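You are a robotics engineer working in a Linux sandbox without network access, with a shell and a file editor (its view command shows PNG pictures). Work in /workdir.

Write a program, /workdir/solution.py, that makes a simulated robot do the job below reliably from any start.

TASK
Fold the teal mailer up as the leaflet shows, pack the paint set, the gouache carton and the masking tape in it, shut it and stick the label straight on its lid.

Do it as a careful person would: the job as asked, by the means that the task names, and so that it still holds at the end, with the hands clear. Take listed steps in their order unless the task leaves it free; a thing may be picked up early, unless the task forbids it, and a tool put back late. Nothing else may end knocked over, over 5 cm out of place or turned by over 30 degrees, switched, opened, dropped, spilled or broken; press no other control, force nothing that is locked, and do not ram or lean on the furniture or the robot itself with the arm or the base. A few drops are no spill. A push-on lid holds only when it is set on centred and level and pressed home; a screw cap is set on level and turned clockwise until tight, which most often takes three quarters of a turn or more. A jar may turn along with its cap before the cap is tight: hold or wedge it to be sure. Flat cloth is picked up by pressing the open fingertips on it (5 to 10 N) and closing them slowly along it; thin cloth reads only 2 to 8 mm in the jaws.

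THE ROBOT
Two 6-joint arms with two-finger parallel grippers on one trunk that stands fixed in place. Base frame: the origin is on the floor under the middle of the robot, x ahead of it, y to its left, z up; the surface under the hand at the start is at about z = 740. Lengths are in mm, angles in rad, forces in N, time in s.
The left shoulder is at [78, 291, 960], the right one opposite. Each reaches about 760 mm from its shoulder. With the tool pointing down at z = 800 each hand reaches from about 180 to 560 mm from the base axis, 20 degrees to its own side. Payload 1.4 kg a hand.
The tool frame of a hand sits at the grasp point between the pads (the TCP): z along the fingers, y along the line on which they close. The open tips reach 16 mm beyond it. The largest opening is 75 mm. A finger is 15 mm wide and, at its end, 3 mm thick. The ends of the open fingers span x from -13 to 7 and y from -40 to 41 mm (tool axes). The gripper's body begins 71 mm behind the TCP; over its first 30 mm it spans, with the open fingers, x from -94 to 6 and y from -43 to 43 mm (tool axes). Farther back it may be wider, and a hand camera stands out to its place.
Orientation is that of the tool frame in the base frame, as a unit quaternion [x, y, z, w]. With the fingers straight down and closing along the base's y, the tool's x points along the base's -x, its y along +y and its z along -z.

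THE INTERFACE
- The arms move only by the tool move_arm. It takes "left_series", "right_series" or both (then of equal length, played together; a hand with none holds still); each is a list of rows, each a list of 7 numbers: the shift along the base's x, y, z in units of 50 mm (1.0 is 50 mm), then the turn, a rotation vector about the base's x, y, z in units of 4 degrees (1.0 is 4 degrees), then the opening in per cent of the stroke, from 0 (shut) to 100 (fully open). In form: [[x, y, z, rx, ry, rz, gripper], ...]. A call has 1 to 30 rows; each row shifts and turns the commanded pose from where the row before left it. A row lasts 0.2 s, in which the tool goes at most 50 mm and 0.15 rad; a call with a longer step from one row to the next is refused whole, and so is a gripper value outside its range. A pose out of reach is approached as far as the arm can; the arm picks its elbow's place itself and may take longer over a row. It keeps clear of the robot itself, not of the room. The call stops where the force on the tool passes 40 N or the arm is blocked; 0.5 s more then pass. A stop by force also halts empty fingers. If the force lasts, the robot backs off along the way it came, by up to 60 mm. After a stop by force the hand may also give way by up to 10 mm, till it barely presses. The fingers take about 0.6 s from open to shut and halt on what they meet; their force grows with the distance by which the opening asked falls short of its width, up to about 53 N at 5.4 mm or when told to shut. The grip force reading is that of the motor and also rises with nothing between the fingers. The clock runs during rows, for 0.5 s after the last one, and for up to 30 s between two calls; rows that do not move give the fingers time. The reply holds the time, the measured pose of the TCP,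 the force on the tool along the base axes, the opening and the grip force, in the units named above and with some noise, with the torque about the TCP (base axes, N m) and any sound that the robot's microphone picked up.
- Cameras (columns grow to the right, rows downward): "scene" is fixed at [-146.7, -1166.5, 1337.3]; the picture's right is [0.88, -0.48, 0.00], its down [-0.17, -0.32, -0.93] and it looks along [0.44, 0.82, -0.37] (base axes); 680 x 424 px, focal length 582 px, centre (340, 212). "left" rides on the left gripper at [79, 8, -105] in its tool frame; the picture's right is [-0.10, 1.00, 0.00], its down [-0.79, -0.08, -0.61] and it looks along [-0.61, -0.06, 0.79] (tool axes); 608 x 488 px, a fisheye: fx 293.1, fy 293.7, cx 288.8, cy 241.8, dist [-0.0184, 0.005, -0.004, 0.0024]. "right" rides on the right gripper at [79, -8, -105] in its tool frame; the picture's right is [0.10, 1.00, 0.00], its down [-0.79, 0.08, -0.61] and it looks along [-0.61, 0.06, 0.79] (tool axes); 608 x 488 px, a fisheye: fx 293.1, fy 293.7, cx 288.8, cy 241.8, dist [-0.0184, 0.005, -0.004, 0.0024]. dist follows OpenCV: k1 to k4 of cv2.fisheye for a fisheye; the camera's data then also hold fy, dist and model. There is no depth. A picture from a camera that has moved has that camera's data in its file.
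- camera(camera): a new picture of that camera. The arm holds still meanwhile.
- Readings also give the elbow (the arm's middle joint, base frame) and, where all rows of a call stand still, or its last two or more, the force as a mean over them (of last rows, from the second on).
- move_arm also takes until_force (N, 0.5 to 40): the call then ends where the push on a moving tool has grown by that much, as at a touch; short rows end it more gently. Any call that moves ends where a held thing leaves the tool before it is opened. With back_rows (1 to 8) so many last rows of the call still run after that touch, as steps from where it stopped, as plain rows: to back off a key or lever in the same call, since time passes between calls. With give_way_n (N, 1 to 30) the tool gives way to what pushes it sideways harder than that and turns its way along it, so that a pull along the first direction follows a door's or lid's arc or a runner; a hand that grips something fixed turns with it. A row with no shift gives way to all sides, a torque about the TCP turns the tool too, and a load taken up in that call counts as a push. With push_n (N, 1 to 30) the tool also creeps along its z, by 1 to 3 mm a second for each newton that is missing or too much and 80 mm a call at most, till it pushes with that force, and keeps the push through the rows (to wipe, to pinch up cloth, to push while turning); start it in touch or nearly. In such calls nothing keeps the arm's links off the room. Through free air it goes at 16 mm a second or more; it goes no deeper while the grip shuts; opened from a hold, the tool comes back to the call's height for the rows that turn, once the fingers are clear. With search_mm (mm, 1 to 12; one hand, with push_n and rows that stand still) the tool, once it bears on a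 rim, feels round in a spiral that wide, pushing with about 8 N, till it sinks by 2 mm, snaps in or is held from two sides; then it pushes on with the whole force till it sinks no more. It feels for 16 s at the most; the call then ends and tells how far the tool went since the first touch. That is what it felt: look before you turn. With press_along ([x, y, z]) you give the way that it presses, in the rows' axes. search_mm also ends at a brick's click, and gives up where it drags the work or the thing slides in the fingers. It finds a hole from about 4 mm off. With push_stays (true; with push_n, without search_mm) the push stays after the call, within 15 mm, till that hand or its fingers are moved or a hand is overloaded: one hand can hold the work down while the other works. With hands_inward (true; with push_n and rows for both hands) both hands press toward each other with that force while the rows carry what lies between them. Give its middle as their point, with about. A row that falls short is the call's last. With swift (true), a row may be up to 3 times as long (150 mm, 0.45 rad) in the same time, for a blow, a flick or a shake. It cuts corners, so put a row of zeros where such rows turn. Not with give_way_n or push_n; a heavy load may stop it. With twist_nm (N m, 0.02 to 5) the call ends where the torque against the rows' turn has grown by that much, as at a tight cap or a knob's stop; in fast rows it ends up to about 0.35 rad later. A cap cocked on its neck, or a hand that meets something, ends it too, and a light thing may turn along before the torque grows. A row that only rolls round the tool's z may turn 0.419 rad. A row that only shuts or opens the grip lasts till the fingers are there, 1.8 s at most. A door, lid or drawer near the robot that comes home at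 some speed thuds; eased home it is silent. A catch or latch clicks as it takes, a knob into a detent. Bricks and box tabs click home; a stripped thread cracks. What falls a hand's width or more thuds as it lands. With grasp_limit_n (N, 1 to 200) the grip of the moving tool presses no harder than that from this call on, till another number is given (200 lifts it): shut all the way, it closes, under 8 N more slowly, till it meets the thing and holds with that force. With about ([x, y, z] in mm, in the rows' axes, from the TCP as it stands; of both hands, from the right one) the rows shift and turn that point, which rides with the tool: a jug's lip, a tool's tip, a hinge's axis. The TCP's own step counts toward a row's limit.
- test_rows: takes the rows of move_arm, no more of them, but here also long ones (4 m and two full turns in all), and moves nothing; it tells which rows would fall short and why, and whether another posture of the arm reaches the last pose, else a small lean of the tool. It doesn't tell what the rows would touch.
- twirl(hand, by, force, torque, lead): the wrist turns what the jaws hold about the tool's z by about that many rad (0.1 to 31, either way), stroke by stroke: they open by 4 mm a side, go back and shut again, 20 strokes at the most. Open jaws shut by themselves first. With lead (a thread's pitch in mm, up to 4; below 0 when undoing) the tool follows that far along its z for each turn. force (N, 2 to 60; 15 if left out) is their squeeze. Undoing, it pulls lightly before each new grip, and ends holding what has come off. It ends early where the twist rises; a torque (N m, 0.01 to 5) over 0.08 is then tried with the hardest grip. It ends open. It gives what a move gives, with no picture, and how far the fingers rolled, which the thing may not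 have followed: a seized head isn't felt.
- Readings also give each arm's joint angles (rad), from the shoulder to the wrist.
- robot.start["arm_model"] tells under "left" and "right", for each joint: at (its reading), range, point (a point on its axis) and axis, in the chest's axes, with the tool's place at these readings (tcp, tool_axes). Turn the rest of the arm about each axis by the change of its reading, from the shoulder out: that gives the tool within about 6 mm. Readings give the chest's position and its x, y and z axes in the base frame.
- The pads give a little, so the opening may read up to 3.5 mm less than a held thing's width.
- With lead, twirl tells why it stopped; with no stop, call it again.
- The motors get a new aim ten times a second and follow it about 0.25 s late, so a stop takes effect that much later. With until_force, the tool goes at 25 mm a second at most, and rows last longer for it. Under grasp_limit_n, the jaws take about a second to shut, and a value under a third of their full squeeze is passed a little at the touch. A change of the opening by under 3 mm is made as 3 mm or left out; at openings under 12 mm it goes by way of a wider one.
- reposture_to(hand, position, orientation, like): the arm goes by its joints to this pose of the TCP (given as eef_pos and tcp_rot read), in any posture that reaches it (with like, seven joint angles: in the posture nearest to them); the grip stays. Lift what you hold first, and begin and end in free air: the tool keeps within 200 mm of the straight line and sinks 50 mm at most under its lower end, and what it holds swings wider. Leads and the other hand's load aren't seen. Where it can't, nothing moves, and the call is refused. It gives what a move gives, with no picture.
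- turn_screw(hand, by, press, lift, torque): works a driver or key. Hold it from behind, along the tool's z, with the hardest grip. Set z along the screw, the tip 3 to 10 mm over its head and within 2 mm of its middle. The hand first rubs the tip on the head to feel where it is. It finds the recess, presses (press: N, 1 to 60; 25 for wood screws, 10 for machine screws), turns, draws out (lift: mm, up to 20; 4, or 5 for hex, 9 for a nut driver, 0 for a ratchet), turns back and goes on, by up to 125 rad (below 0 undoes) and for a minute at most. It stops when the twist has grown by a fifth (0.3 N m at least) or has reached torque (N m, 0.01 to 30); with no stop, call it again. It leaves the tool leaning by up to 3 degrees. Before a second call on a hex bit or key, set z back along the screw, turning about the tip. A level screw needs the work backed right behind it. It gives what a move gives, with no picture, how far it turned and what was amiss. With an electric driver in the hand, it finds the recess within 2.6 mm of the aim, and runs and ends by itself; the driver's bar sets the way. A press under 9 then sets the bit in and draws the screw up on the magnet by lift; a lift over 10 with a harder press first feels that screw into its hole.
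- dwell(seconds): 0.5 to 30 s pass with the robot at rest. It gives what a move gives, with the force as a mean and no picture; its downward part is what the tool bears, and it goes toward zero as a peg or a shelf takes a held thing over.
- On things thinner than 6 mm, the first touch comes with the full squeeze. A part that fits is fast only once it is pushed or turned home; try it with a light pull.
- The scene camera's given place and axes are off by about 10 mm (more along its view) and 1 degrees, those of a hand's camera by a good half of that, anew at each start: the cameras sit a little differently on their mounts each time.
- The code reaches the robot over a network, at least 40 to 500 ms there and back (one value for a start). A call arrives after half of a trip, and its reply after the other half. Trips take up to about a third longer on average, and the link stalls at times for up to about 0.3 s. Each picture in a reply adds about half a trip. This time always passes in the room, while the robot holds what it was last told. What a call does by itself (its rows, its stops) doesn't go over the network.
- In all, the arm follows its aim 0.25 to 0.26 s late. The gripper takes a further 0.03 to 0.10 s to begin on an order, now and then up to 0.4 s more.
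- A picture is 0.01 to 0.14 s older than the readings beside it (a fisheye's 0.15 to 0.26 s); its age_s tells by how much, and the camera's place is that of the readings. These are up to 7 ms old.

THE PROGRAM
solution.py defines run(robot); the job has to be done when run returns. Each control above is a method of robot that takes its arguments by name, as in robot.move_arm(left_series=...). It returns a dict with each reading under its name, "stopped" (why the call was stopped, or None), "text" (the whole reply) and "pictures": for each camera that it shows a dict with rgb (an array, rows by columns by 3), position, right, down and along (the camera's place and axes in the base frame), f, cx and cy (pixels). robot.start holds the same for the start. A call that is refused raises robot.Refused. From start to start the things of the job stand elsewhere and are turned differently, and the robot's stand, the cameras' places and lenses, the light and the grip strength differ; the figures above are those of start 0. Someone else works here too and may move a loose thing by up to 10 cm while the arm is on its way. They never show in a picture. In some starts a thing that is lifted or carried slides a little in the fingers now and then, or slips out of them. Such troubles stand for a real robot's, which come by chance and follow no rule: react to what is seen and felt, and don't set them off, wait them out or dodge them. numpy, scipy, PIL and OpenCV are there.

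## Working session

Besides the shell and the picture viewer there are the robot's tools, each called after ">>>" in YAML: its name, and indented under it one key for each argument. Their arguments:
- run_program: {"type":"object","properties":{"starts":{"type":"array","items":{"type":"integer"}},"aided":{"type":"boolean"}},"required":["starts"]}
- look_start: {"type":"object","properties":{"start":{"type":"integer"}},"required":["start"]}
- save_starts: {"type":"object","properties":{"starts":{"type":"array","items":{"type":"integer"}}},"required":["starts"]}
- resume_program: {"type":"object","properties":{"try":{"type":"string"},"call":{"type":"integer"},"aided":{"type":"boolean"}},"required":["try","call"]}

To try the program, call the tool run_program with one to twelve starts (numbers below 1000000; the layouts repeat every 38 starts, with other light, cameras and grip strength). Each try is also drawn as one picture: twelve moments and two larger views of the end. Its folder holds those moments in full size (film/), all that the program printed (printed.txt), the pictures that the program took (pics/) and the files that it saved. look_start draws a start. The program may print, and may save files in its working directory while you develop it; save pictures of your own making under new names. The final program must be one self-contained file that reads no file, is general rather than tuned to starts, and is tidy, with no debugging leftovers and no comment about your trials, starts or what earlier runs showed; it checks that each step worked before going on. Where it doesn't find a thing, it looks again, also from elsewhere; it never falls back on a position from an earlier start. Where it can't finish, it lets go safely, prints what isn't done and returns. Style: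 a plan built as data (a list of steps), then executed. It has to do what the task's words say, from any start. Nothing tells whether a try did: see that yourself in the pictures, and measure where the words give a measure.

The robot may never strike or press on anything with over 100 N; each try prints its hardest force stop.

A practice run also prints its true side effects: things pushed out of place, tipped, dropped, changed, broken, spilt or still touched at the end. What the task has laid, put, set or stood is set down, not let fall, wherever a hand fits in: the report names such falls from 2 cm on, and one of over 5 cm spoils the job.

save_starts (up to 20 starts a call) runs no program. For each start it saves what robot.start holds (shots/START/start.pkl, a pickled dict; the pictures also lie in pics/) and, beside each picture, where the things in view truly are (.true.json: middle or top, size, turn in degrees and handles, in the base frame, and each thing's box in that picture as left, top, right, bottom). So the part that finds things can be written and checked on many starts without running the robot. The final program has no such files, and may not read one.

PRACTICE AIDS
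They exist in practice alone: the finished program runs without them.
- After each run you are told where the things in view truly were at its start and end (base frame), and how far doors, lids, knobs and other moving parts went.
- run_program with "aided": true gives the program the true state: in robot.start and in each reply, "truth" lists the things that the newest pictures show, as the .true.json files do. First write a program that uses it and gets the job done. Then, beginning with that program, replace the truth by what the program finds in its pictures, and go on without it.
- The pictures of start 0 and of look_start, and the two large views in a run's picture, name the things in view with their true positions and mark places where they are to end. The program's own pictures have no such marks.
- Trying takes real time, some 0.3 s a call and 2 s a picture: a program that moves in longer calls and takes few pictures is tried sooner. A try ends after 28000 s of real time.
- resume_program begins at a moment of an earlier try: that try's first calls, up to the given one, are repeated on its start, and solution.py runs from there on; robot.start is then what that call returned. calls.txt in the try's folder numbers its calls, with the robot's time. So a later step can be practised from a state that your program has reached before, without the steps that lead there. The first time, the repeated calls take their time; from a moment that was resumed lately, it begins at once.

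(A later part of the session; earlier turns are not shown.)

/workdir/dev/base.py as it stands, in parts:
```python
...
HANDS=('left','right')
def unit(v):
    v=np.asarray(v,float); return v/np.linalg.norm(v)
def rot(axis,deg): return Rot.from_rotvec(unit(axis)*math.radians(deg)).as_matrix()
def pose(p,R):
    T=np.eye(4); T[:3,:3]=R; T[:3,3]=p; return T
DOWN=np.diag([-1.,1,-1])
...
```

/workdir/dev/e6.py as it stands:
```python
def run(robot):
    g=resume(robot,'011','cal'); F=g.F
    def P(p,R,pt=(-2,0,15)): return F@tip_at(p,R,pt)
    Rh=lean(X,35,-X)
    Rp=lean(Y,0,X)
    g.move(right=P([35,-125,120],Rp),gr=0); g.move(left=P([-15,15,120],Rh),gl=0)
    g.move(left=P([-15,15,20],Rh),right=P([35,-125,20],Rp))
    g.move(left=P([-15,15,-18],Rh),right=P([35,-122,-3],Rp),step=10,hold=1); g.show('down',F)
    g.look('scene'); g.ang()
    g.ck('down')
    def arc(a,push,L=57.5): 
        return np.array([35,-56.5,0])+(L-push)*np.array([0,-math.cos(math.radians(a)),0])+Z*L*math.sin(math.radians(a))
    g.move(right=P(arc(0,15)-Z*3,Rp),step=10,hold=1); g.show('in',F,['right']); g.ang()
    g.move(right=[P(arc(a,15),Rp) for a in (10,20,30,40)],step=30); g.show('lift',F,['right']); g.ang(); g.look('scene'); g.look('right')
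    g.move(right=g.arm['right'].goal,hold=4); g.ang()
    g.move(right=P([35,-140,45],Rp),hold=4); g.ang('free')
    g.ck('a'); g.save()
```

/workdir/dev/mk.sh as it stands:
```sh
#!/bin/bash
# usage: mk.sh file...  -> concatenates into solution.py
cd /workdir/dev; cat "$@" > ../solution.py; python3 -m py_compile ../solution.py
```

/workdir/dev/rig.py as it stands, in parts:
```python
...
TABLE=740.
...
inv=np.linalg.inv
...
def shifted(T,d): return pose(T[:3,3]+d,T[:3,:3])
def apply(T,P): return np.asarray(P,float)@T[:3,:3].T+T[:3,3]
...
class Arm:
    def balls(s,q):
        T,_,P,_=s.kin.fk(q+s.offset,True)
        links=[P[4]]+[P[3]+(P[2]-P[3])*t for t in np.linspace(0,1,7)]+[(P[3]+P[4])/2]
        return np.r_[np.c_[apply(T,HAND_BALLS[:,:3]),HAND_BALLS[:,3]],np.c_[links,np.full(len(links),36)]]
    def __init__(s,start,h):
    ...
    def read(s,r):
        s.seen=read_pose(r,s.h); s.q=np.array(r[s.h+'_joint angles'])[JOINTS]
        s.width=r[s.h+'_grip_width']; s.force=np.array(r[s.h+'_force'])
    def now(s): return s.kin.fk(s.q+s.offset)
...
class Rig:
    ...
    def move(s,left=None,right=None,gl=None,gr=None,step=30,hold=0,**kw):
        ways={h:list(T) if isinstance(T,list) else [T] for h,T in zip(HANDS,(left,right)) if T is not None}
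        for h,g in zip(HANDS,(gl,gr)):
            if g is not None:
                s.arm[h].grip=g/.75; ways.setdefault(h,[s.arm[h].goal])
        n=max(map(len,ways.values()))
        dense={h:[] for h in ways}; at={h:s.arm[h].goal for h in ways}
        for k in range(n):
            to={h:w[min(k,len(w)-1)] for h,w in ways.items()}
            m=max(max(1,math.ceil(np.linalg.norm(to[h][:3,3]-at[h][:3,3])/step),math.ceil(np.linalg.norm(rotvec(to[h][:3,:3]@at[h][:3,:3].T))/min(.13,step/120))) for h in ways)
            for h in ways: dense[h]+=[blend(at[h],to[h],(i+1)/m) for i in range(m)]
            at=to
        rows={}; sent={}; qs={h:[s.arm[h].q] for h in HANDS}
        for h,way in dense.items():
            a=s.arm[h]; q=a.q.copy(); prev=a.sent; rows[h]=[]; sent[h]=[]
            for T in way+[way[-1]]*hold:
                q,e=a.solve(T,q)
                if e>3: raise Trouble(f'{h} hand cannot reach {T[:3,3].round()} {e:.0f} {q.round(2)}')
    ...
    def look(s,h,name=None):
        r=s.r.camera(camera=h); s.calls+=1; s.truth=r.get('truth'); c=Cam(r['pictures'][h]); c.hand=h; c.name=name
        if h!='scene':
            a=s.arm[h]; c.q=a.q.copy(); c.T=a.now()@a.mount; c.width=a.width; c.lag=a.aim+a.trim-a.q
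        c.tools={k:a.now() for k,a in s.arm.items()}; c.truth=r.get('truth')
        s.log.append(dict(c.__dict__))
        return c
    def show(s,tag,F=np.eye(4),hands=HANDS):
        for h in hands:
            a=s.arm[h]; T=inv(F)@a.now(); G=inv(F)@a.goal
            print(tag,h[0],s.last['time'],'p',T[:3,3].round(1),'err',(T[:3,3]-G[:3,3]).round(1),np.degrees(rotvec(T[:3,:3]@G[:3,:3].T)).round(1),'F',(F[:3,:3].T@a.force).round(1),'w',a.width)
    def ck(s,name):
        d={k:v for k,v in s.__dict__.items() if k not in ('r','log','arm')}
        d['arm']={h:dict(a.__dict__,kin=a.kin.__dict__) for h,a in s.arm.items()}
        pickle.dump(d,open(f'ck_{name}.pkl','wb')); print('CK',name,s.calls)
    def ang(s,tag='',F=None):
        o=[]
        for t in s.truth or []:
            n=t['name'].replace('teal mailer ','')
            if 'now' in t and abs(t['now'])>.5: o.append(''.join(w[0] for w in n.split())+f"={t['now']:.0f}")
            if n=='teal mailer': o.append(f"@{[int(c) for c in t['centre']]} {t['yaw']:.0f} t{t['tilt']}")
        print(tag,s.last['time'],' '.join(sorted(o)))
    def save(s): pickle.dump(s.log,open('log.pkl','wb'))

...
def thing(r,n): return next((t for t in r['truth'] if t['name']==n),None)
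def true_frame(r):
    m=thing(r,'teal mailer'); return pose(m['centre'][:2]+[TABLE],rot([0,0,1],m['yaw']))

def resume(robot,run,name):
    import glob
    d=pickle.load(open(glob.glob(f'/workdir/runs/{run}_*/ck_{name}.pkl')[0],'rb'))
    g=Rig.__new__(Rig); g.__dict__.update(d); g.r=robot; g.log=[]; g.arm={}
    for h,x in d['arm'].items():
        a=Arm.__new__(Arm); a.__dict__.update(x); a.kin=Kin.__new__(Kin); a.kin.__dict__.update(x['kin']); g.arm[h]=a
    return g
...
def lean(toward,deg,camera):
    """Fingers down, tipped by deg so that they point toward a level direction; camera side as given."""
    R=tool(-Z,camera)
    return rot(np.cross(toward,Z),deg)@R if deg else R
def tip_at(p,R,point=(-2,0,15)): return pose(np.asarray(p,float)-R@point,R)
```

```bash
cd /workdir/dev; python3 - <<'E'
s=open('rig.py').read()
s=s.replace("np.full(len(links),36)","np.full(len(links),50)")
open('rig.py','w').write(s)
E
./mk.sh base.py blank.py rig.py e6.py; python3 dry.py
sed -i 's/Rh=lean(X,35,-X)/Rh=lean(unit([1,-.7,0]),45,-X)/; s/\[-15,15,/[-25,15,/g; s/\[35,-/[25,-/g' e6.py; ./mk.sh base.py blank.py rig.py e6.py; python3 dry.py
sed -i 's/Rh=lean(unit(\[1,-.7,0\]),45,-X)/Rh=lean(unit([1,0,0]),45,-Y)/' e6.py; ./mk.sh base.py blank.py rig.py e6.py; python3 dry.py
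```

```text
GAP 25 [14.  7.  1.  1.  1.]
GAP 26 [-1. -3. -6. -9. -9.]
GAP 29 [-9. -9. -9. -9. -9. -9.]
GAP 30 [ 7. 27. 27. 27. 27. 27. 27.]
dry ok 16
dry ok 16
dry ok 16
```

>>> resume_program:
  try: "011_start13"
  call: 20
  aided: true

```text
start 13: the program ran to its end; ended at 49 s after 11 calls; force stops 0; side effects: pc mailer is still touched; picture: runs/019_start13/film.png
truly, at the start (base frame, mm): teal mailer middle [388.0, -89.0, 741.0], turned -87.0 degrees; paint set middle [575.0, 148.0, 750.0], turned 70.0 degrees; teal mailer inside top [392.0, -88.0, 743.0], turned -87.0 degrees; gouache carton middle [302.0, 331.0, 751.0], turned -3.0 degrees; masking tape middle [435.0, 272.0, 749.0], turned -115.0 degrees; label middle [300.0, -432.0, 815.0], turned -77.0 degrees; teal mailer right outer wall middle [394.0, -209.0, 741.0], turned to -0.0 degrees (shut 90.0, open 0.0); teal mailer right front ear middle [311.0, -208.0, 741.0], turned to -0.0 degrees (shut 90.0, open 0.0); teal mailer right wall top middle [396.0, -240.0, 741.0], turned to 0.0 degrees (shut 90.0, open 0.0); teal mailer front wall middle [304.0, -93.0, 741.0], turned to 0.0 degrees (shut 90.0, open 0.0); teal mailer right inner wall middle [398.0, -271.0, 741.0], turned to 0.0 degrees (shut 90.0, open 0.0); teal mailer right back ear middle [476.0, -199.0, 741.0], turned to 0.0 degrees (shut 90.0, open 0.0); teal mailer back wall middle [472.0, -84.0, 741.0], turned to -0.0 degrees (shut 90.0, open 0.0); teal mailer left front ear middle [299.0, 22.0, 741.0], turned to -0.0 degrees (shut 90.0, open 0.0); teal mailer left outer wall middle [381.0, 32.0, 741.0], turned to -0.0 degrees (shut 90.0, open 0.0); teal mailer right lid wing middle [561.0, -181.0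, 741.0], turned to 0.0 degrees (shut 90.0, open 0.0)
truly, at the end (base frame, mm): teal mailer middle [390.0, -92.0, 741.0], turned -87.0 degrees; paint set middle [575.0, 148.0, 750.0], turned 70.0 degrees; teal mailer inside top [393.0, -92.0, 743.0], turned -87.0 degrees; gouache carton middle [302.0, 331.0, 751.0], turned -3.0 degrees; masking tape middle [435.0, 272.0, 749.0], turned -115.0 degrees; label middle [300.0, -432.0, 815.0], turned -77.0 degrees; teal mailer back wall middle [474.0, -87.0, 742.0], turned to 0.0 degrees (shut 90.0, open 0.0); teal mailer front wall middle [306.0, -97.0, 742.0], turned to 0.0 degrees (shut 90.0, open 0.0); teal mailer left outer wall middle [382.0, 29.0, 742.0], turned to 0.0 degrees (shut 90.0, open 0.0); teal mailer left back ear middle [465.0, 28.0, 742.0], turned to 0.0 degrees (shut 90.0, open 0.0); teal mailer right front ear middle [314.0, -211.0, 742.0], turned to 0.0 degrees (shut 90.0, open 0.0); teal mailer left wall top middle [381.0, 60.0, 742.0], turned to -0.0 degrees (shut 90.0, open 0.0); teal mailer left front ear middle [300.0, 18.0, 742.0], turned to 0.0 degrees (shut 90.0, open 0.0); teal mailer right outer wall middle [397.0, -213.0, 742.0], turned to 0.0 degrees (shut 90.0, open 0.0); teal mailer left inner wall middle [379.0, 90.0, 742.0], turned to -0.0 degrees (shut 90.0, open 0.0); teal mailer lid middle [556.0, -82.0, 742.0], turned to -0.0 degrees (shut 90.0, open 0.0)
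truly, parts that move: teal mailer right outer wall turns from 90 (shut) to 0 (open) degrees: -0 at the start, -0 to -0 on the way, 0 at the end; teal mailer right front ear turns from 90 (shut) to 0 (open) degrees: -0 at the start, -0 to -0 on the way, 0 at the end; teal mailer right wall top turns from 90 (shut) to 0 (open) degrees: 0 at the start, 0 to 0 on the way, 0 at the end; teal mailer front wall turns from 90 (shut) to 0 (open) degrees: 0 at the start, 0 to 0 on the way, 0 at the end; teal mailer right inner wall turns from 90 (shut) to 0 (open) degrees: 0 at the start, 0 to 0 on the way, 0 at the end; teal mailer right back ear turns from 90 (shut) to 0 (open) degrees: 0 at the start, 0 to 0 on the way, 0 at the end; teal mailer back wall turns from 90 (shut) to 0 (open) degrees: -0 at the start, -0 to -0 on the way, 0 at the end; teal mailer left front ear turns from 90 (shut) to 0 (open) degrees: -0 at the start, -0 to -0 on the way, 0 at the end
down l 40.9 p [-26.8  15.8  13.2] err [ 8.8  2.8 20.6] [ 0.9 -3.2 -1.1] F [-0.9 -2.3  4.6] w 0.0
down r 40.9 p [  28.4 -124.    15.4] err [ 1.4 -2.   3.4] [ 0.  -0.2  0. ] F [-0.3 -2.5  7.4] w 0.0
 40.9 @[389, -92, 741] -87 t0
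CK down 25
in r 42.7 p [  28.9 -120.4   15.9] err [  1.9 -21.4   3.9] [-4.6 -0.5 -0.2] F [-0.2 -3.5  4. ] w 0.0
 42.7 @[389, -92, 741] -87 t0
lift r 44.2 p [ 25.9 -89.7  51.1] err [-1.1 -0.7 -0.9] [-0.2  0.4  0.1] F [-0.6  0.6 -2. ] w 0.0
 44.2 @[390, -92, 741] -87 t0
 46.6 @[390, -92, 741] -87 t0
free 48.5 @[390, -92, 741] -87 t0
CK a 31
```

```bash
cd /workdir/dev; cat > e8.py <<'E'
def run(robot):
    g=resume(robot,'011','cal'); F=g.F
    h='right'; a=g.arm[h]
    def pinch(edge,n,cam,press,tilt0,sq0,sq1,top):
        edge=np.array(edge,float); R0=lean(n,0,cam); sg=-np.sign(R0[:,1]@n)
        inner=edge-n*69
        def at(ang,z,w,p=inner): return F@tip_at(p+Z*z,lean(n,ang,cam),(-2,sg*w/2,15))
        g.move(right=at(tilt0,70,75),gr=75); g.move(right=at(tilt0,15,75),step=20)
        g.move(right=at(tilt0,-press,75),step=12,hold=1); g.show('down',F,[h])
        w=69-sq0; p=edge-n*w
        g.move(right=at(tilt0,-press,w,p),gr=w,hold=2); g.show('shut',F,[h]); g.ang(g.last['right_grip_force'])
        for k in (1,2,3):
            wk=w-sq1*k/3
            g.move(right=at(top*k/3,-press,wk,p),gr=wk,step=20); g.show(k,F,[h]); 
            if k==1: g.look(h)
            g.ang(g.last['right_grip_force'])
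        g.move(gr=75,hold=2); g.move(right=shifted(a.goal,[0,0,80]),hold=3); g.ang('free')
    pinch([35,-111,0],-Y,X,22,0,6,9,36)
    g.look('scene'); g.ang()
    g.ck('a'); g.save()
E
./mk.sh base.py blank.py rig.py e8.py; python3 dry.py
```

```text
dry ok 14
```

>>> resume_program:
  try: "011_start13"
  call: 20
  aided: true

```text
start 13: the program ran to its end; ended at 46 s after 11 calls; force stops 1, the hardest at 40 N; side effects: none; picture: runs/020_start13/film.png
truly, at the start (base frame, mm): teal mailer middle [388.0, -89.0, 741.0], turned -87.0 degrees; paint set middle [575.0, 148.0, 750.0], turned 70.0 degrees; teal mailer inside top [392.0, -88.0, 743.0], turned -87.0 degrees; gouache carton middle [302.0, 331.0, 751.0], turned -3.0 degrees; masking tape middle [435.0, 272.0, 749.0], turned -115.0 degrees; label middle [300.0, -432.0, 815.0], turned -77.0 degrees; teal mailer right outer wall middle [394.0, -209.0, 741.0], turned to -0.0 degrees (shut 90.0, open 0.0); teal mailer right front ear middle [311.0, -208.0, 741.0], turned to -0.0 degrees (shut 90.0, open 0.0); teal mailer right wall top middle [396.0, -240.0, 741.0], turned to 0.0 degrees (shut 90.0, open 0.0); teal mailer front wall middle [304.0, -93.0, 741.0], turned to 0.0 degrees (shut 90.0, open 0.0); teal mailer right inner wall middle [398.0, -271.0, 741.0], turned to 0.0 degrees (shut 90.0, open 0.0); teal mailer right back ear middle [476.0, -199.0, 741.0], turned to 0.0 degrees (shut 90.0, open 0.0); teal mailer back wall middle [472.0, -84.0, 741.0], turned to -0.0 degrees (shut 90.0, open 0.0); teal mailer left front ear middle [299.0, 22.0, 741.0], turned to -0.0 degrees (shut 90.0, open 0.0); teal mailer left outer wall middle [381.0, 32.0, 741.0],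 turned to -0.0 degrees (shut 90.0, open 0.0); teal mailer right lid wing middle [561.0, -181.0, 741.0], turned to 0.0 degrees (shut 90.0, open 0.0)
truly, at the end (base frame, mm): teal mailer middle [391.0, -88.0, 742.0], turned -87.0 degrees; paint set middle [575.0, 148.0, 750.0], turned 70.0 degrees; teal mailer inside top [395.0, -87.0, 743.0], turned -87.0 degrees; gouache carton middle [302.0, 331.0, 751.0], turned -3.0 degrees; masking tape middle [435.0, 272.0, 749.0], turned -115.0 degrees; label middle [300.0, -432.0, 815.0], turned -77.0 degrees; teal mailer front wall middle [307.0, -92.0, 742.0], turned to 0.8 degrees (shut 90.0, open 0.0); teal mailer right front ear middle [315.0, -207.0, 742.0], turned to 0.1 degrees (shut 90.0, open 0.0); teal mailer right outer wall middle [398.0, -209.0, 742.0], turned to 0.1 degrees (shut 90.0, open 0.0); teal mailer right wall top middle [399.0, -239.0, 742.0], turned to -0.0 degrees (shut 90.0, open 0.0); teal mailer back wall middle [475.0, -83.0, 742.0], turned to -0.0 degrees (shut 90.0, open 0.0); teal mailer left front ear middle [302.0, 22.0, 742.0], turned to 0.4 degrees (shut 90.0, open 0.0); teal mailer right inner wall middle [401.0, -270.0, 742.0], turned to -0.0 degrees (shut 90.0, open 0.0); teal mailer right back ear middle [480.0, -198.0, 742.0], turned to 0.0 degrees (shut 90.0, open 0.0); teal mailer left outer wall middle [384.0, 33.0, 742.0], turned to 0.4 degrees (shut 90.0, open 0.0); teal mailer left wall top middle [382.0, 64.0, 742.0], turned to 0.0 degrees (shut 90.0, open 0.0)
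truly, parts that move: teal mailer right outer wall turns from 90 (shut) to 0 (open) degrees: -0 at the start, -0 to 0.1 on the way, 0.1 at the end; teal mailer right front ear turns from 90 (shut) to 0 (open) degrees: -0 at the start, -0 to 0.1 on the way, 0.1 at the end; teal mailer right wall top turns from 90 (shut) to 0 (open) degrees: 0 at the start, 0 to 0 on the way, -0 at the end; teal mailer front wall turns from 90 (shut) to 0 (open) degrees: 0 at the start, 0 to 0.8 on the way, 0.8 at the end; teal mailer right inner wall turns from 90 (shut) to 0 (open) degrees: 0 at the start, 0 to 0 on the way, -0 at the end; teal mailer right back ear turns from 90 (shut) to 0 (open) degrees: 0 at the start, 0 to 0.1 on the way, 0 at the end; teal mailer back wall turns from 90 (shut) to 0 (open) degrees: -0 at the start, -0 to -0 on the way, -0 at the end; teal mailer left front ear turns from 90 (shut) to 0 (open) degrees: -0 at the start, -0 to 0.4 on the way, 0.4 at the end
down r 36.7 p [ 37.4 -81.   16.3] err [ 0.4 -1.5 23.3] [ 0.5 -1.   0.1] F [-0.1 -5.1 18.5] w 74.5
shut r 38.2 p [ 37.2 -78.8  16. ] err [ 0.2  0.7 23. ] [ 1.1 -1.   0.2] F [ 0.  -4.4 17.2] w 65.2
9.0 38.2 @[389, -88, 741] -87 t0
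STOP 39.2 stopped in row 2 (right hand): the force on the tool passed its limit at 40 N (the readings are from after the stop); the commanded pose is now the measured one []
1 r 39.2 p [ 38.6 -80.4  19.4] err [0. 0. 0.] [0. 0. 0.] F [-0.  -0.6  0.5] w 60.1
0.0 39.2 @[391, -88, 742] -87 t0 fw=1
2 r 41.0 p [ 37.3 -72.1  28.8] err [ 0.3 -4.2 25.5] [-0.9 -1.1 -0.8] F [ 1.2 -2.8 12.4] w 56.9
0.1 41.0 @[391, -88, 742] -87 t0 fw=1
3 r 42.2 p [ 37.5 -65.7  33. ] err [ 0.5 -4.7 27. ] [-1.2 -0.8 -1.2] F [ 0.1 -2.1  9.7] w 53.3
0.0 42.2 @[391, -88, 742] -87 t0 fw=1
free 45.6 @[391, -88, 742] -87 t0 fw=1
 45.6 @[391, -88, 742] -87 t0 fw=1
CK a 31
```

```bash
cd /workdir/dev; cat > e9.py <<'E'
def run(robot):
    g=resume(robot,'019','down'); F=true_frame({'truth':g.truth})
    def P(p,R,pt=(-2,0,15)): return F@tip_at(p,R,pt)
    Rp=lean(Y,0,X); a=g.arm['right']
    g.move(left=shifted(g.arm['left'].goal,[0,0,-12]))
    def tip(t): print(t,apply(inv(F)@a.now(),[-2,0,15]).round(1),a.force)
    def arc(a,push,L=57.5): 
        return np.array([25,-56.5,0])+(L-push)*np.array([0,-math.cos(math.radians(a)),0])+Z*L*math.sin(math.radians(a))
    for p in (10,20,30,38):
        g.move(right=P(arc(0,p)-Z*2,Rp),step=10,hold=1); tip(p)
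    g.ang(); g.look('right'); g.ck('in')
    for ang in (4,8,14,20,30):
        g.move(right=P(arc(ang,34),Rp),step=30); tip(ang); g.ang()
    g.move(right=P([25,-140,45],Rp),hold=4); g.ang('free')
    g.ck('a'); g.save()
E
./mk.sh base.py blank.py rig.py e9.py; python3 dry.py
```

```text
dry ok 13
```

>>> resume_program:
  try: "019_start13"
  call: 25
  aided: true

```text
start 13: the program ran to its end; ended at 54 s after 12 calls; force stops 0; side effects: pc mailer is still touched; picture: runs/021_start13/film.png
truly, at the start (base frame, mm): teal mailer middle [388.0, -89.0, 741.0], turned -87.0 degrees; paint set middle [575.0, 148.0, 750.0], turned 70.0 degrees; teal mailer inside top [392.0, -88.0, 743.0], turned -87.0 degrees; gouache carton middle [302.0, 331.0, 751.0], turned -3.0 degrees; masking tape middle [435.0, 272.0, 749.0], turned -115.0 degrees; label middle [300.0, -432.0, 815.0], turned -77.0 degrees; teal mailer right outer wall middle [394.0, -209.0, 741.0], turned to -0.0 degrees (shut 90.0, open 0.0); teal mailer right front ear middle [311.0, -208.0, 741.0], turned to -0.0 degrees (shut 90.0, open 0.0); teal mailer right wall top middle [396.0, -240.0, 741.0], turned to 0.0 degrees (shut 90.0, open 0.0); teal mailer front wall middle [304.0, -93.0, 741.0], turned to 0.0 degrees (shut 90.0, open 0.0); teal mailer right inner wall middle [398.0, -271.0, 741.0], turned to 0.0 degrees (shut 90.0, open 0.0); teal mailer right back ear middle [476.0, -199.0, 741.0], turned to 0.0 degrees (shut 90.0, open 0.0); teal mailer back wall middle [472.0, -84.0, 741.0], turned to -0.0 degrees (shut 90.0, open 0.0); teal mailer left front ear middle [299.0, 22.0, 741.0], turned to -0.0 degrees (shut 90.0, open 0.0); teal mailer left outer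 wall middle [381.0, 32.0, 741.0], turned to -0.0 degrees (shut 90.0, open 0.0); teal mailer right lid wing middle [561.0, -181.0, 741.0], turned to 0.0 degrees (shut 90.0, open 0.0)
truly, at the end (base frame, mm): teal mailer middle [399.0, -92.0, 741.0], turned -84.0 degrees; paint set middle [575.0, 148.0, 750.0], turned 70.0 degrees; teal mailer inside top [403.0, -92.0, 743.0], turned -84.0 degrees; gouache carton middle [302.0, 331.0, 751.0], turned -3.0 degrees; masking tape middle [435.0, 272.0, 749.0], turned -115.0 degrees; label middle [300.0, -432.0, 815.0], turned -77.0 degrees; teal mailer back wall middle [483.0, -83.0, 742.0], turned to 0.0 degrees (shut 90.0, open 0.0); teal mailer front wall middle [316.0, -102.0, 742.0], turned to 1.0 degrees (shut 90.0, open 0.0); teal mailer left outer wall middle [386.0, 28.0, 742.0], turned to 0.0 degrees (shut 90.0, open 0.0); teal mailer left back ear middle [469.0, 31.0, 742.0], turned to 0.0 degrees (shut 90.0, open 0.0); teal mailer left wall top middle [382.0, 59.0, 742.0], turned to 0.0 degrees (shut 90.0, open 0.0); teal mailer right front ear middle [330.0, -216.0, 742.0], turned to 0.0 degrees (shut 90.0, open 0.0); teal mailer left front ear middle [304.0, 12.0, 742.0], turned to 0.0 degrees (shut 90.0, open 0.0); teal mailer right outer wall middle [413.0, -213.0, 742.0], turned to 0.0 degrees (shut 90.0, open 0.0); teal mailer lid middle [565.0, -74.0, 742.0], turned to -0.0 degrees (shut 90.0, open 0.0); teal mailer right back ear middle [494.0, -197.0, 742.0], turned to 0.0 degrees (shut 90.0, open 0.0)
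truly, parts that move: teal mailer right outer wall turns from 90 (shut) to 0 (open) degrees: -0 at the start, -0 to -0 on the way, 0 at the end; teal mailer right front ear turns from 90 (shut) to 0 (open) degrees: -0 at the start, -0 to -0 on the way, 0 at the end; teal mailer right wall top turns from 90 (shut) to 0 (open) degrees: 0 at the start, 0 to 0 on the way, 0 at the end; teal mailer front wall turns from 90 (shut) to 0 (open) degrees: 0 at the start, 0 to 2.4 on the way, 1 at the end; teal mailer right inner wall turns from 90 (shut) to 0 (open) degrees: 0 at the start, 0 to 0 on the way, 0 at the end; teal mailer right back ear turns from 90 (shut) to 0 (open) degrees: 0 at the start, 0 to 0 on the way, 0 at the end; teal mailer back wall turns from 90 (shut) to 0 (open) degrees: -0 at the start, -0 to -0 on the way, 0 at the end; teal mailer left front ear turns from 90 (shut) to 0 (open) degrees: -0 at the start, -0 to -0 on the way, 0 at the end
10 [  25.5 -115.5    0.6] [-1.5 -1.   1.9]
20 [  25.9 -113.9    0.8] [-4.5  0.7  4.3]
30 [  27.9 -110.9    0.6] [-4.8  1.   3.7]
38 [  29.9 -106.8    0.9] [-5.2  0.6  3.9]
 47.2 @[396, -92, 741] -85 t0
CK in 31
4 [  33.2 -104.     1.9] [-3.5 -0.4  0.8]
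 48.4 @[399, -92, 741] -84 t0
8 [  32.2 -102.8    4.7] [-0.6  1.5 -1.3]
 49.4 @[399, -92, 741] -84 t0 fw=2
14 [ 26.1 -88.1  15.8] [ 0.   0.7 -0.2]
 50.3 @[399, -92, 741] -84 t0 fw=1
20 [ 24.3 -82.1  19.5] [-1.1  0.  -1.4]
 51.2 @[399, -92, 741] -84 t0 fw=1
30 [ 22.1 -78.2  28.1] [-0.8 -0.6 -1.1]
 52.1 @[399, -92, 741] -84 t0 fw=1
free 54.3 @[399, -92, 741] -84 t0 fw=1
CK a 37
```

```bash
cd /workdir/dev; cat > e9.py <<'E'
def run(robot):
    g=resume(robot,'021','in'); F=true_frame({'truth':g.truth})
    def P(p,R,pt=(-2,0,15)): return F@tip_at(p,R,pt)
    Rp=lean(Y,0,X); a=g.arm['right']
    def tip(t): print(t,apply(inv(F)@a.now(),[-2,0,15]).round(1),a.force)
    tip(0)
    g.move(right=shifted(a.goal,[0,0,45]),step=49); tip(1); g.ang()
    g.move(right=P([25,-140,45],Rp),hold=4); g.ang('free')
    g.ck('a'); g.save()
E
sed -i 's/min(.13,step\/120)/min(.13,step\/120)/' rig.py; ./mk.sh base.py blank.py rig.py e9.py; python3 dry.py
```

```text
dry ok 3
```

>>> resume_program:
  try: "021_start13"
  call: 31
  aided: true

```text
start 13: the program ran to its end; ended at 50 s after 2 calls; force stops 0; side effects: pc mailer is still touched; picture: runs/022_start13/film.png
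truly, at the start (base frame, mm): teal mailer middle [388.0, -89.0, 741.0], turned -87.0 degrees; paint set middle [575.0, 148.0, 750.0], turned 70.0 degrees; teal mailer inside top [392.0, -88.0, 743.0], turned -87.0 degrees; gouache carton middle [302.0, 331.0, 751.0], turned -3.0 degrees; masking tape middle [435.0, 272.0, 749.0], turned -115.0 degrees; label middle [300.0, -432.0, 815.0], turned -77.0 degrees; teal mailer right outer wall middle [394.0, -209.0, 741.0], turned to -0.0 degrees (shut 90.0, open 0.0); teal mailer right front ear middle [311.0, -208.0, 741.0], turned to -0.0 degrees (shut 90.0, open 0.0); teal mailer right wall top middle [396.0, -240.0, 741.0], turned to 0.0 degrees (shut 90.0, open 0.0); teal mailer front wall middle [304.0, -93.0, 741.0], turned to 0.0 degrees (shut 90.0, open 0.0); teal mailer right inner wall middle [398.0, -271.0, 741.0], turned to 0.0 degrees (shut 90.0, open 0.0); teal mailer right back ear middle [476.0, -199.0, 741.0], turned to 0.0 degrees (shut 90.0, open 0.0); teal mailer back wall middle [472.0, -84.0, 741.0], turned to -0.0 degrees (shut 90.0, open 0.0); teal mailer left front ear middle [299.0, 22.0, 741.0], turned to -0.0 degrees (shut 90.0, open 0.0); teal mailer left outer wall middle [381.0, 32.0, 741.0], turned to -0.0 degrees (shut 90.0, open 0.0); teal mailer right lid wing middle [561.0, -181.0, 741.0], turned to 0.0 degrees (shut 90.0, open 0.0)
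truly, at the end (base frame, mm): teal mailer middle [398.0, -92.0, 741.0], turned -84.0 degrees; paint set middle [575.0, 148.0, 750.0], turned 70.0 degrees; teal mailer inside top [402.0, -92.0, 743.0], turned -84.0 degrees; gouache carton middle [302.0, 331.0, 751.0], turned -3.0 degrees; masking tape middle [435.0, 272.0, 749.0], turned -115.0 degrees; label middle [300.0, -432.0, 815.0], turned -77.0 degrees; teal mailer back wall middle [482.0, -83.0, 741.0], turned to -0.0 degrees (shut 90.0, open 0.0); teal mailer front wall middle [315.0, -101.0, 742.0], turned to 1.2 degrees (shut 90.0, open 0.0); teal mailer left outer wall middle [386.0, 28.0, 742.0], turned to 0.0 degrees (shut 90.0, open 0.0); teal mailer left back ear middle [468.0, 31.0, 742.0], turned to 0.0 degrees (shut 90.0, open 0.0); teal mailer right front ear middle [328.0, -215.0, 742.0], turned to 0.0 degrees (shut 90.0, open 0.0); teal mailer left wall top middle [382.0, 59.0, 742.0], turned to 0.0 degrees (shut 90.0, open 0.0); teal mailer left front ear middle [304.0, 13.0, 742.0], turned to 0.0 degrees (shut 90.0, open 0.0); teal mailer right outer wall middle [411.0, -213.0, 742.0], turned to 0.0 degrees (shut 90.0, open 0.0); teal mailer lid middle [564.0, -75.0, 741.0], turned to 0.0 degrees (shut 90.0, open 0.0); teal mailer right back ear middle [492.0, -198.0, 742.0], turned to 0.0 degrees (shut 90.0, open 0.0)
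truly, parts that move: teal mailer right outer wall turns from 90 (shut) to 0 (open) degrees: -0 at the start, -0 to -0 on the way, 0 at the end; teal mailer right front ear turns from 90 (shut) to 0 (open) degrees: -0 at the start, -0 to -0 on the way, 0 at the end; teal mailer right wall top turns from 90 (shut) to 0 (open) degrees: 0 at the start, 0 to 0 on the way, 0 at the end; teal mailer front wall turns from 90 (shut) to 0 (open) degrees: 0 at the start, 0 to 1.2 on the way, 1.2 at the end; teal mailer right inner wall turns from 90 (shut) to 0 (open) degrees: 0 at the start, 0 to 0 on the way, 0 at the end; teal mailer right back ear turns from 90 (shut) to 0 (open) degrees: 0 at the start, 0 to 0 on the way, 0 at the end; teal mailer back wall turns from 90 (shut) to 0 (open) degrees: -0 at the start, -0 to -0 on the way, -0 at the end; teal mailer left front ear turns from 90 (shut) to 0 (open) degrees: -0 at the start, -0 to -0 on the way, 0 at the end
0 [  25.6 -114.8    0.9] [-5.2  0.6  3.9]
1 [ 17.9 -84.9  45.9] [ 0.8  0.6 -0.5]
 48.5 @[398, -92, 741] -84 t0 fw=1
free 50.4 @[398, -92, 741] -84 t0 fw=1
CK a 33
```

```bash
cd /workdir/dev; cat > e10.py <<'E'
def run(robot):
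    g=resume(robot,'011','cal'); F=g.F
    a=g.arm['right']
    g.move(right=F@tip_at([170,-60,110],lean(-X,0,-Y)))
    def pry(name,edge,hold,L,pad,push,tilt,follow):
        nonlocal F
        edge=np.array(edge,float); n=X; Rh=lean(X,10,-Y)
        H=lambda z:F@tip_at([*hold,z],Rh)
        sg=-np.sign(lean(-n,0,-Y)[:,1]@n); w=60 if pad else 0
        pt=(-2,-sg*w/2,15) if pad else (-2,sg*3,15)
        def at(ang,push,dz=0):
            c,s=math.cos(math.radians(ang)),math.sin(math.radians(ang))
            return F@tip_at(edge-n*L+n*(L*c-push)+Z*(L*s+dz),lean(-n,tilt+ang*follow,-Y),pt)
        def tip(t): print('  ',t,apply(inv(F)@a.now(),pt).round(1),a.force,end=' '); g.ang()
        print(name)
        g.move(left=H(50),right=at(0,-5,50),gl=0,gr=w); g.move(left=H(-20),right=at(0,-5,12),step=15,hold=1)
        g.look('right'); F=true_frame({'truth':g.truth})
        g.move(right=at(0,-4,-3),step=8,hold=1); tip('down')
        g.move(right=at(0,push,-3),step=10,hold=1); tip('in')
        g.move(right=[at(k,push) for k in (10,20,30)],step=20); tip('up')
        g.move(right=at(30,-25),hold=3); tip('free')
        g.move(left=H(50),right=at(0,-25,50))
    pry('front ear pad',[141.9,-78,0],[-30,-75],52,1,22,6,.5)
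    pry('inner pad',[208,0,0],[-10,0],80,1,22,6,.5)
    pry('back ear back',[141.9,78,0],[-30,75],52,0,22,6,.5)
    pry('wing pad',[127.5,178,0],[-50,135],45,1,22,6,.5)
    g.ck('a'); g.save()
E
sed -i 's/^def true_frame(r):/def true_frame(r):\n    if not r["truth"]: return pose([388,-89,740],rot([0,0,1],-87))/' rig.py
./mk.sh base.py blank.py rig.py e10.py; python3 dry.py
```

```text
Traceback (most recent call last):
  File "/workdir/dev/dry.py", line 32, in <module>
    ns['run'](m); print('dry ok',round(m.t))
    ~~~~~~~~~^^^
  File "solution.py", line 338, in run
    pry('back ear back',[141.9,78,0],[-30,75],52,0,22,6,.5)
    ~~~^^^^^^^^^^^^^^^^^^^^^^^^^^^^^^^^^^^^^^^^^^^^^^^^^^^^
  File "solution.py", line 329, in pry
    g.move(left=H(50),right=at(0,-5,50),gl=0,gr=w); g.move(left=H(-20),right=at(0,-5,12),step=15,hold=1)
    ~~~~~~^^^^^^^^^^^^^^^^^^^^^^^^^^^^^^^^^^^^^^^^
  File "solution.py", line 194, in move
    if e>3: raise Trouble(f'{h} hand cannot reach {T[:3,3].round()} {e:.0f} {q.round(2)}')
            ^^^^^^^^^^^^^^^^^^^^^^^^^^^^^^^^^^^^^^^^^^^^^^^^^^^^^^^^^^^^^^^^^^^^^^^^^^^^^^
Trouble: left hand cannot reach [459. -53. 805.] 15 [0.6 1.3 0.4 1.3 1.4 0.7]
```

```bash
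cd /workdir/dev; sed -i 's/Rh=lean(X,10,-Y)/rad=unit([.66,.75,0]); Rh=lean(rad,20 if hold[1]<30 else 35,-rad)/; s/\[-50,135\]/[-70,135]/' e10.py;  ./mk.sh base.py blank.py rig.py e10.py; python3 dry.py
```

```text
Traceback (most recent call last):
  File "/workdir/dev/dry.py", line 32, in <module>
    ns['run'](m); print('dry ok',round(m.t))
    ~~~~~~~~~^^^
  File "solution.py", line 339, in run
    pry('wing pad',[127.5,178,0],[-70,135],45,1,22,6,.5)
    ~~~^^^^^^^^^^^^^^^^^^^^^^^^^^^^^^^^^^^^^^^^^^^^^^^^^
  File "solution.py", line 329, in pry
    g.move(left=H(50),right=at(0,-5,50),gl=0,gr=w); g.move(left=H(-20),right=at(0,-5,12),step=15,hold=1)
    ~~~~~~^^^^^^^^^^^^^^^^^^^^^^^^^^^^^^^^^^^^^^^^
  File "solution.py", line 194, in move
    if e>3: raise Trouble(f'{h} hand cannot reach {T[:3,3].round()} {e:.0f} {q.round(2)}')
            ^^^^^^^^^^^^^^^^^^^^^^^^^^^^^^^^^^^^^^^^^^^^^^^^^^^^^^^^^^^^^^^^^^^^^^^^^^^^^^
Trouble: right hand cannot reach [ 550. -198.  807.] 11 [0.2 1.2 0.6 1.3 1.5 0.1]
```

```bash
cd /workdir/dev; sed -i "/wing pad/d" e10.py; sed -i "s/    pry('back ear back',\(.*\)/    pry('back ear back',\1/" e10.py; ./mk.sh base.py blank.py rig.py e10.py; python3 dry.py
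```

```text
dry ok 36
```

>>> resume_program:
  try: "011_start13"
  call: 20
  aided: true

```text
start 13: the program ran to its end; ended at 69 s after 25 calls; force stops 0; side effects: none; picture: runs/023_start13/film.png
truly, at the start (base frame, mm): teal mailer middle [388.0, -89.0, 741.0], turned -87.0 degrees; paint set middle [575.0, 148.0, 750.0], turned 70.0 degrees; teal mailer inside top [392.0, -88.0, 743.0], turned -87.0 degrees; gouache carton middle [302.0, 331.0, 751.0], turned -3.0 degrees; masking tape middle [435.0, 272.0, 749.0], turned -115.0 degrees; label middle [300.0, -432.0, 815.0], turned -77.0 degrees; teal mailer right outer wall middle [394.0, -209.0, 741.0], turned to -0.0 degrees (shut 90.0, open 0.0); teal mailer right front ear middle [311.0, -208.0, 741.0], turned to -0.0 degrees (shut 90.0, open 0.0); teal mailer right wall top middle [396.0, -240.0, 741.0], turned to 0.0 degrees (shut 90.0, open 0.0); teal mailer front wall middle [304.0, -93.0, 741.0], turned to 0.0 degrees (shut 90.0, open 0.0); teal mailer right inner wall middle [398.0, -271.0, 741.0], turned to 0.0 degrees (shut 90.0, open 0.0); teal mailer right back ear middle [476.0, -199.0, 741.0], turned to 0.0 degrees (shut 90.0, open 0.0); teal mailer back wall middle [472.0, -84.0, 741.0], turned to -0.0 degrees (shut 90.0, open 0.0); teal mailer left front ear middle [299.0, 22.0, 741.0], turned to -0.0 degrees (shut 90.0, open 0.0); teal mailer left outer wall middle [381.0, 32.0, 741.0], turned to -0.0 degrees (shut 90.0, open 0.0); teal mailer right lid wing middle [561.0, -181.0, 741.0], turned to 0.0 degrees (shut 90.0, open 0.0)
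truly, at the end (base frame, mm): teal mailer middle [395.0, -94.0, 741.0], turned -87.0 degrees; paint set middle [575.0, 148.0, 750.0], turned 70.0 degrees; teal mailer inside top [399.0, -94.0, 743.0], turned -87.0 degrees; gouache carton middle [302.0, 331.0, 751.0], turned -3.0 degrees; masking tape middle [435.0, 272.0, 749.0], turned -115.0 degrees; label middle [300.0, -432.0, 815.0], turned -77.0 degrees; teal mailer back wall middle [479.0, -90.0, 741.0], turned to 0.0 degrees (shut 90.0, open 0.0); teal mailer right back ear middle [483.0, -205.0, 743.0], turned to 3.2 degrees (shut 90.0, open 0.0); teal mailer left back ear middle [473.0, 25.0, 742.0], turned to 0.0 degrees (shut 90.0, open 0.0); teal mailer right inner wall middle [404.0, -276.0, 742.0], turned to -0.3 degrees (shut 90.0, open 0.0); teal mailer right wall top middle [402.0, -246.0, 742.0], turned to -0.3 degrees (shut 90.0, open 0.0); teal mailer right outer wall middle [401.0, -215.0, 742.0], turned to 0.3 degrees (shut 90.0, open 0.0); teal mailer lid middle [562.0, -86.0, 742.0], turned to 0.0 degrees (shut 90.0, open 0.0); teal mailer left outer wall middle [390.0, 27.0, 742.0], turned to 0.0 degrees (shut 90.0, open 0.0); teal mailer right lid wing middle [567.0, -188.0, 742.0], turned to 0.0 degrees (shut 90.0, open 0.0); teal mailer left lid wing middle [558.0, 16.0, 742.0], turned to 0.0 degrees (shut 90.0, open 0.0)
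truly, parts that move: teal mailer right outer wall turns from 90 (shut) to 0 (open) degrees: -0 at the start, -0 to 10.5 on the way, 0.3 at the end; teal mailer right front ear turns from 90 (shut) to 0 (open) degrees: -0 at the start, -0 to 26.2 on the way, 7 at the end; teal mailer right wall top turns from 90 (shut) to 0 (open) degrees: 0 at the start, -0.3 to 10 on the way, -0.3 at the end; teal mailer front wall turns from 90 (shut) to 0 (open) degrees: 0 at the start, 0 to 0 on the way, 0 at the end; teal mailer right inner wall turns from 90 (shut) to 0 (open) degrees: 0 at the start, -0.3 to 9.2 on the way, -0.3 at the end; teal mailer right back ear turns from 90 (shut) to 0 (open) degrees: 0 at the start, 0 to 3.2 on the way, 3.2 at the end; teal mailer back wall turns from 90 (shut) to 0 (open) degrees: -0 at the start, -0 to -0 on the way, 0 at the end; teal mailer left front ear turns from 90 (shut) to 0 (open) degrees: -0 at the start, -0 to -0 on the way, 0 at the end
front ear pad
   down [146.4 -78.5  -0.4] [0.1 0.8 3.9]  40.8 @[388, -89, 742] -87 t0
   in [136.8 -79.    0.4] [ 0.3 -5.3  4. ]  42.3 @[388, -89, 742] -87 t0 rfe=1
   up [132.3 -79.2  22.9] [ 3.4 -3.5 -0.4]  43.6 @[388, -89, 742] -87 t0 rfe=26
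   free [162.4 -76.8  25.6] [-1.1  0.6  0.1]  45.4 @[388, -89, 742] -87 t0 rfe=7
inner pad
   down [212.9  -0.7  -0.5] [ 0.3 -0.6  4.9]  51.8 @[388, -89, 741] -87 t0 rfe=7
   in [202.2  -1.   -1. ] [-1.  -3.5  0.8]  53.3 @[388, -89, 741] -87 t0 rfe=7
   up [194.8  -0.4  38.3] [-0.5 -4.1  1.6]  54.7 @[388, -89, 741] -87 t0 rfe=7 riw=9 row=10 rwt=10
   free [226.8   0.8  39.8] [-1.2  0.2  0.5]  56.5 @[388, -88, 741] -87 t0
back ear back
   down [145.9  79.8   0.5] [-1.6  0.2 -0.1]  63.1 @[396, -94, 742] -87 t0
   in [136.3  79.9  -0.2] [-3.5 -3.3  2. ]  64.6 @[396, -94, 742] -87 t0
   up [127.8  79.3  21.4] [-0.2  0.7  0. ]  66.0 @[396, -94, 742] -87 t0 rbe=3
   free [163.   81.3  28. ] [-2.1  0.7  0.2]  67.7 @[396, -94, 742] -87 t0 rbe=3
CK a 45
```

```bash
cd /workdir/dev; cat > e11.py <<'E'
def run(robot):
    g=resume(robot,'011','cal'); F=g.F
    def stroke(c,a0,a1,d,press,w,rad=80):
        def at(h,t,z):
            sd=g.arm[h].side; u=rot(Z,a0+(a1-a0)*t)
            p=np.r_[c,TABLE+z]+np.r_[d,0]*t+u@[0,sd*rad,0]
            r=unit(np.r_[c,0]+np.r_[d,0]/2-[60,300*sd,0])
            return tip_at(p,rot(Z,(a1-a0)*(t-.5))@lean(r,10,-r))
        both=lambda ts,z:{h:[at(h,t,z) for t in ts] for h in HANDS}
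        g.move(**both([0],60),gl=w,gr=w); g.move(**both([0],10),step=20); g.move(**both([0],-press),step=12,hold=1); g.look('left'); g.ang('down')
        g.move(**both(np.linspace(.1,1,10),-press),hold=1); g.ang('moved'); g.show('')
        g.move(**both([1],60),step=20); g.ang('up')
    g.move(right=pose([350,-250,900],DOWN))
    stroke([420,-85],0,0,[-60,60],14,0)
    stroke([375,-40],-25,25,[0,0],14,0)
    stroke([375,-40],25,-25,[0,0],8,0)
    g.ck('a'); g.save()
E
./mk.sh base.py blank.py rig.py e11.py; python3 dry.py
```

```text
GAP 21 [492. 473. 438. 403. 367. 332. 298. 263. 230. 197. 164. 132. 100.  69.  38.   8.   8.]
GAP 22 [8. 8. 8. 8.]
GAP 23 [8. 8. 8. 8.]
GAP 25 [7. 7. 6. 5. 5. 4. 3. 2. 2. 1. 1. 1.]
GAP 26 [1. 1. 1. 1. 1.]
GAP 27 [-2. -2.  1.  6.  6.]
GAP 28 [6. 6. 6. 6.]
GAP 29 [6. 6. 6. 6.]
GAP 31 [ 4.  3.  2.  2.  2.  3.  4.  6.  8. 11. 11. 11.]
GAP 37 [8. 6. 4. 3. 2. 2. 2. 3. 4. 6. 6. 6.]
GAP 38 [6. 6. 6. 6. 6.]
dry ok 30
```

```bash
cd /workdir/dev; sed -i 's/lean(r,10,-r)/lean(unit(r+[0,-sd*.6,0]),16,-X)/' e11.py; ./mk.sh base.py blank.py rig.py e11.py; python3 dry.py
```

```text
dry ok 30
```

>>> resume_program:
  try: "011_start13"
  call: 20
  aided: true

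```text
start 13: the program ran to its end; ended at 62 s after 19 calls; force stops 0; side effects: none; picture: runs/024_start13/film.png
truly, at the start (base frame, mm): teal mailer middle [388.0, -89.0, 741.0], turned -87.0 degrees; paint set middle [575.0, 148.0, 750.0], turned 70.0 degrees; teal mailer inside top [392.0, -88.0, 743.0], turned -87.0 degrees; gouache carton middle [302.0, 331.0, 751.0], turned -3.0 degrees; masking tape middle [435.0, 272.0, 749.0], turned -115.0 degrees; label middle [300.0, -432.0, 815.0], turned -77.0 degrees; teal mailer right outer wall middle [394.0, -209.0, 741.0], turned to -0.0 degrees (shut 90.0, open 0.0); teal mailer right front ear middle [311.0, -208.0, 741.0], turned to -0.0 degrees (shut 90.0, open 0.0); teal mailer right wall top middle [396.0, -240.0, 741.0], turned to 0.0 degrees (shut 90.0, open 0.0); teal mailer front wall middle [304.0, -93.0, 741.0], turned to 0.0 degrees (shut 90.0, open 0.0); teal mailer right inner wall middle [398.0, -271.0, 741.0], turned to 0.0 degrees (shut 90.0, open 0.0); teal mailer right back ear middle [476.0, -199.0, 741.0], turned to 0.0 degrees (shut 90.0, open 0.0); teal mailer back wall middle [472.0, -84.0, 741.0], turned to -0.0 degrees (shut 90.0, open 0.0); teal mailer left front ear middle [299.0, 22.0, 741.0], turned to -0.0 degrees (shut 90.0, open 0.0); teal mailer left outer wall middle [381.0, 32.0, 741.0], turned to -0.0 degrees (shut 90.0, open 0.0); teal mailer right lid wing middle [561.0, -181.0, 741.0], turned to 0.0 degrees (shut 90.0, open 0.0)
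truly, at the end (base frame, mm): teal mailer middle [381.0, -46.0, 742.0], turned -88.0 degrees; paint set middle [575.0, 148.0, 750.0], turned 70.0 degrees; teal mailer inside top [385.0, -46.0, 743.0], turned -88.0 degrees; gouache carton middle [302.0, 331.0, 751.0], turned -3.0 degrees; masking tape middle [435.0, 272.0, 749.0], turned -115.0 degrees; label middle [300.0, -432.0, 815.0], turned -77.0 degrees; teal mailer left outer wall middle [377.0, 75.0, 742.0], turned to 0.1 degrees (shut 90.0, open 0.0); teal mailer right front ear middle [302.0, -163.0, 742.0], turned to 0.0 degrees (shut 90.0, open 0.0); teal mailer right outer wall middle [385.0, -167.0, 742.0], turned to 0.0 degrees (shut 90.0, open 0.0); teal mailer left back ear middle [460.0, 71.0, 742.0], turned to 0.0 degrees (shut 90.0, open 0.0); teal mailer left wall top middle [376.0, 106.0, 742.0], turned to 0.0 degrees (shut 90.0, open 0.0); teal mailer front wall middle [297.0, -49.0, 742.0], turned to 0.0 degrees (shut 90.0, open 0.0); teal mailer right wall top middle [386.0, -198.0, 742.0], turned to 0.0 degrees (shut 90.0, open 0.0); teal mailer back wall middle [465.0, -43.0, 741.0], turned to -0.0 degrees (shut 90.0, open 0.0); teal mailer left inner wall middle [375.0, 136.0, 742.0], turned to 0.0 degrees (shut 90.0, open 0.0); teal mailer right inner wall middle [387.0, -228.0, 742.0], turned to 0.0 degrees (shut 90.0, open 0.0)
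truly, parts that move: teal mailer right outer wall turns from 90 (shut) to 0 (open) degrees: -0 at the start, -0 to -0 on the way, 0 at the end; teal mailer right front ear turns from 90 (shut) to 0 (open) degrees: -0 at the start, -0 to -0 on the way, 0 at the end; teal mailer right wall top turns from 90 (shut) to 0 (open) degrees: 0 at the start, 0 to 0 on the way, 0 at the end; teal mailer front wall turns from 90 (shut) to 0 (open) degrees: 0 at the start, 0 to 0 on the way, 0 at the end; teal mailer right inner wall turns from 90 (shut) to 0 (open) degrees: 0 at the start, 0 to 0 on the way, 0 at the end; teal mailer right back ear turns from 90 (shut) to 0 (open) degrees: 0 at the start, 0 to 0 on the way, 0 at the end; teal mailer back wall turns from 90 (shut) to 0 (open) degrees: -0 at the start, -0 to -0 on the way, -0 at the end; teal mailer left front ear turns from 90 (shut) to 0 (open) degrees: -0 at the start, -0 to -0 on the way, 0 at the end
down 40.0 @[388, -89, 741] -87 t0
moved 43.2 @[368, -49, 741] -84 t0
 l 43.2 p [375.3  43.4 757.1] err [ 19.1 -15.2  16.9] [-4.1 -3.9  0.2] F [ 1.3 -0.6  2.1] w 0.0
 r 43.2 p [ 391.5 -113.7  758.3] err [35.7 -5.3 18.2] [-1.  -7.4 -1.5] F [ 3.7 -2.9  5.3] w 0.0
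up 44.7 @[365, -47, 742] -84 t0
down 48.9 @[365, -47, 741] -84 t0
moved 52.2 @[372, -47, 742] -81 t0
 l 52.2 p [364.3  27.8 757.6] err [28.2 -6.4 17.4] [-2.  -5.7  1.4] F [3.3 0.8 3.5] w 0.0
 r 52.2 p [ 366.1 -116.3  756.5] err [-40.4   1.1  16.4] [ 1.   9.6 -0.2] F [-5.9 -1.1  8.6] w 0.0
up 53.7 @[375, -47, 742] -80 t0
down 57.3 @[375, -47, 741] -80 t0
moved 60.7 @[381, -46, 741] -88 t0
 l 60.7 p [389.8  37.6 756.1] err [-17.    0.2   9.9] [-0.4  3.9 -0.1] F [-5.4  2.2  4.2] w 0.0
 r 60.7 p [ 360.1 -108.9  758.4] err [24.1  5.  12.3] [ 1.1 -5.1 -0.8] F [ 0.9 -1.8  6.9] w 0.0
up 62.2 @[381, -46, 742] -88 t0
CK a 39
```

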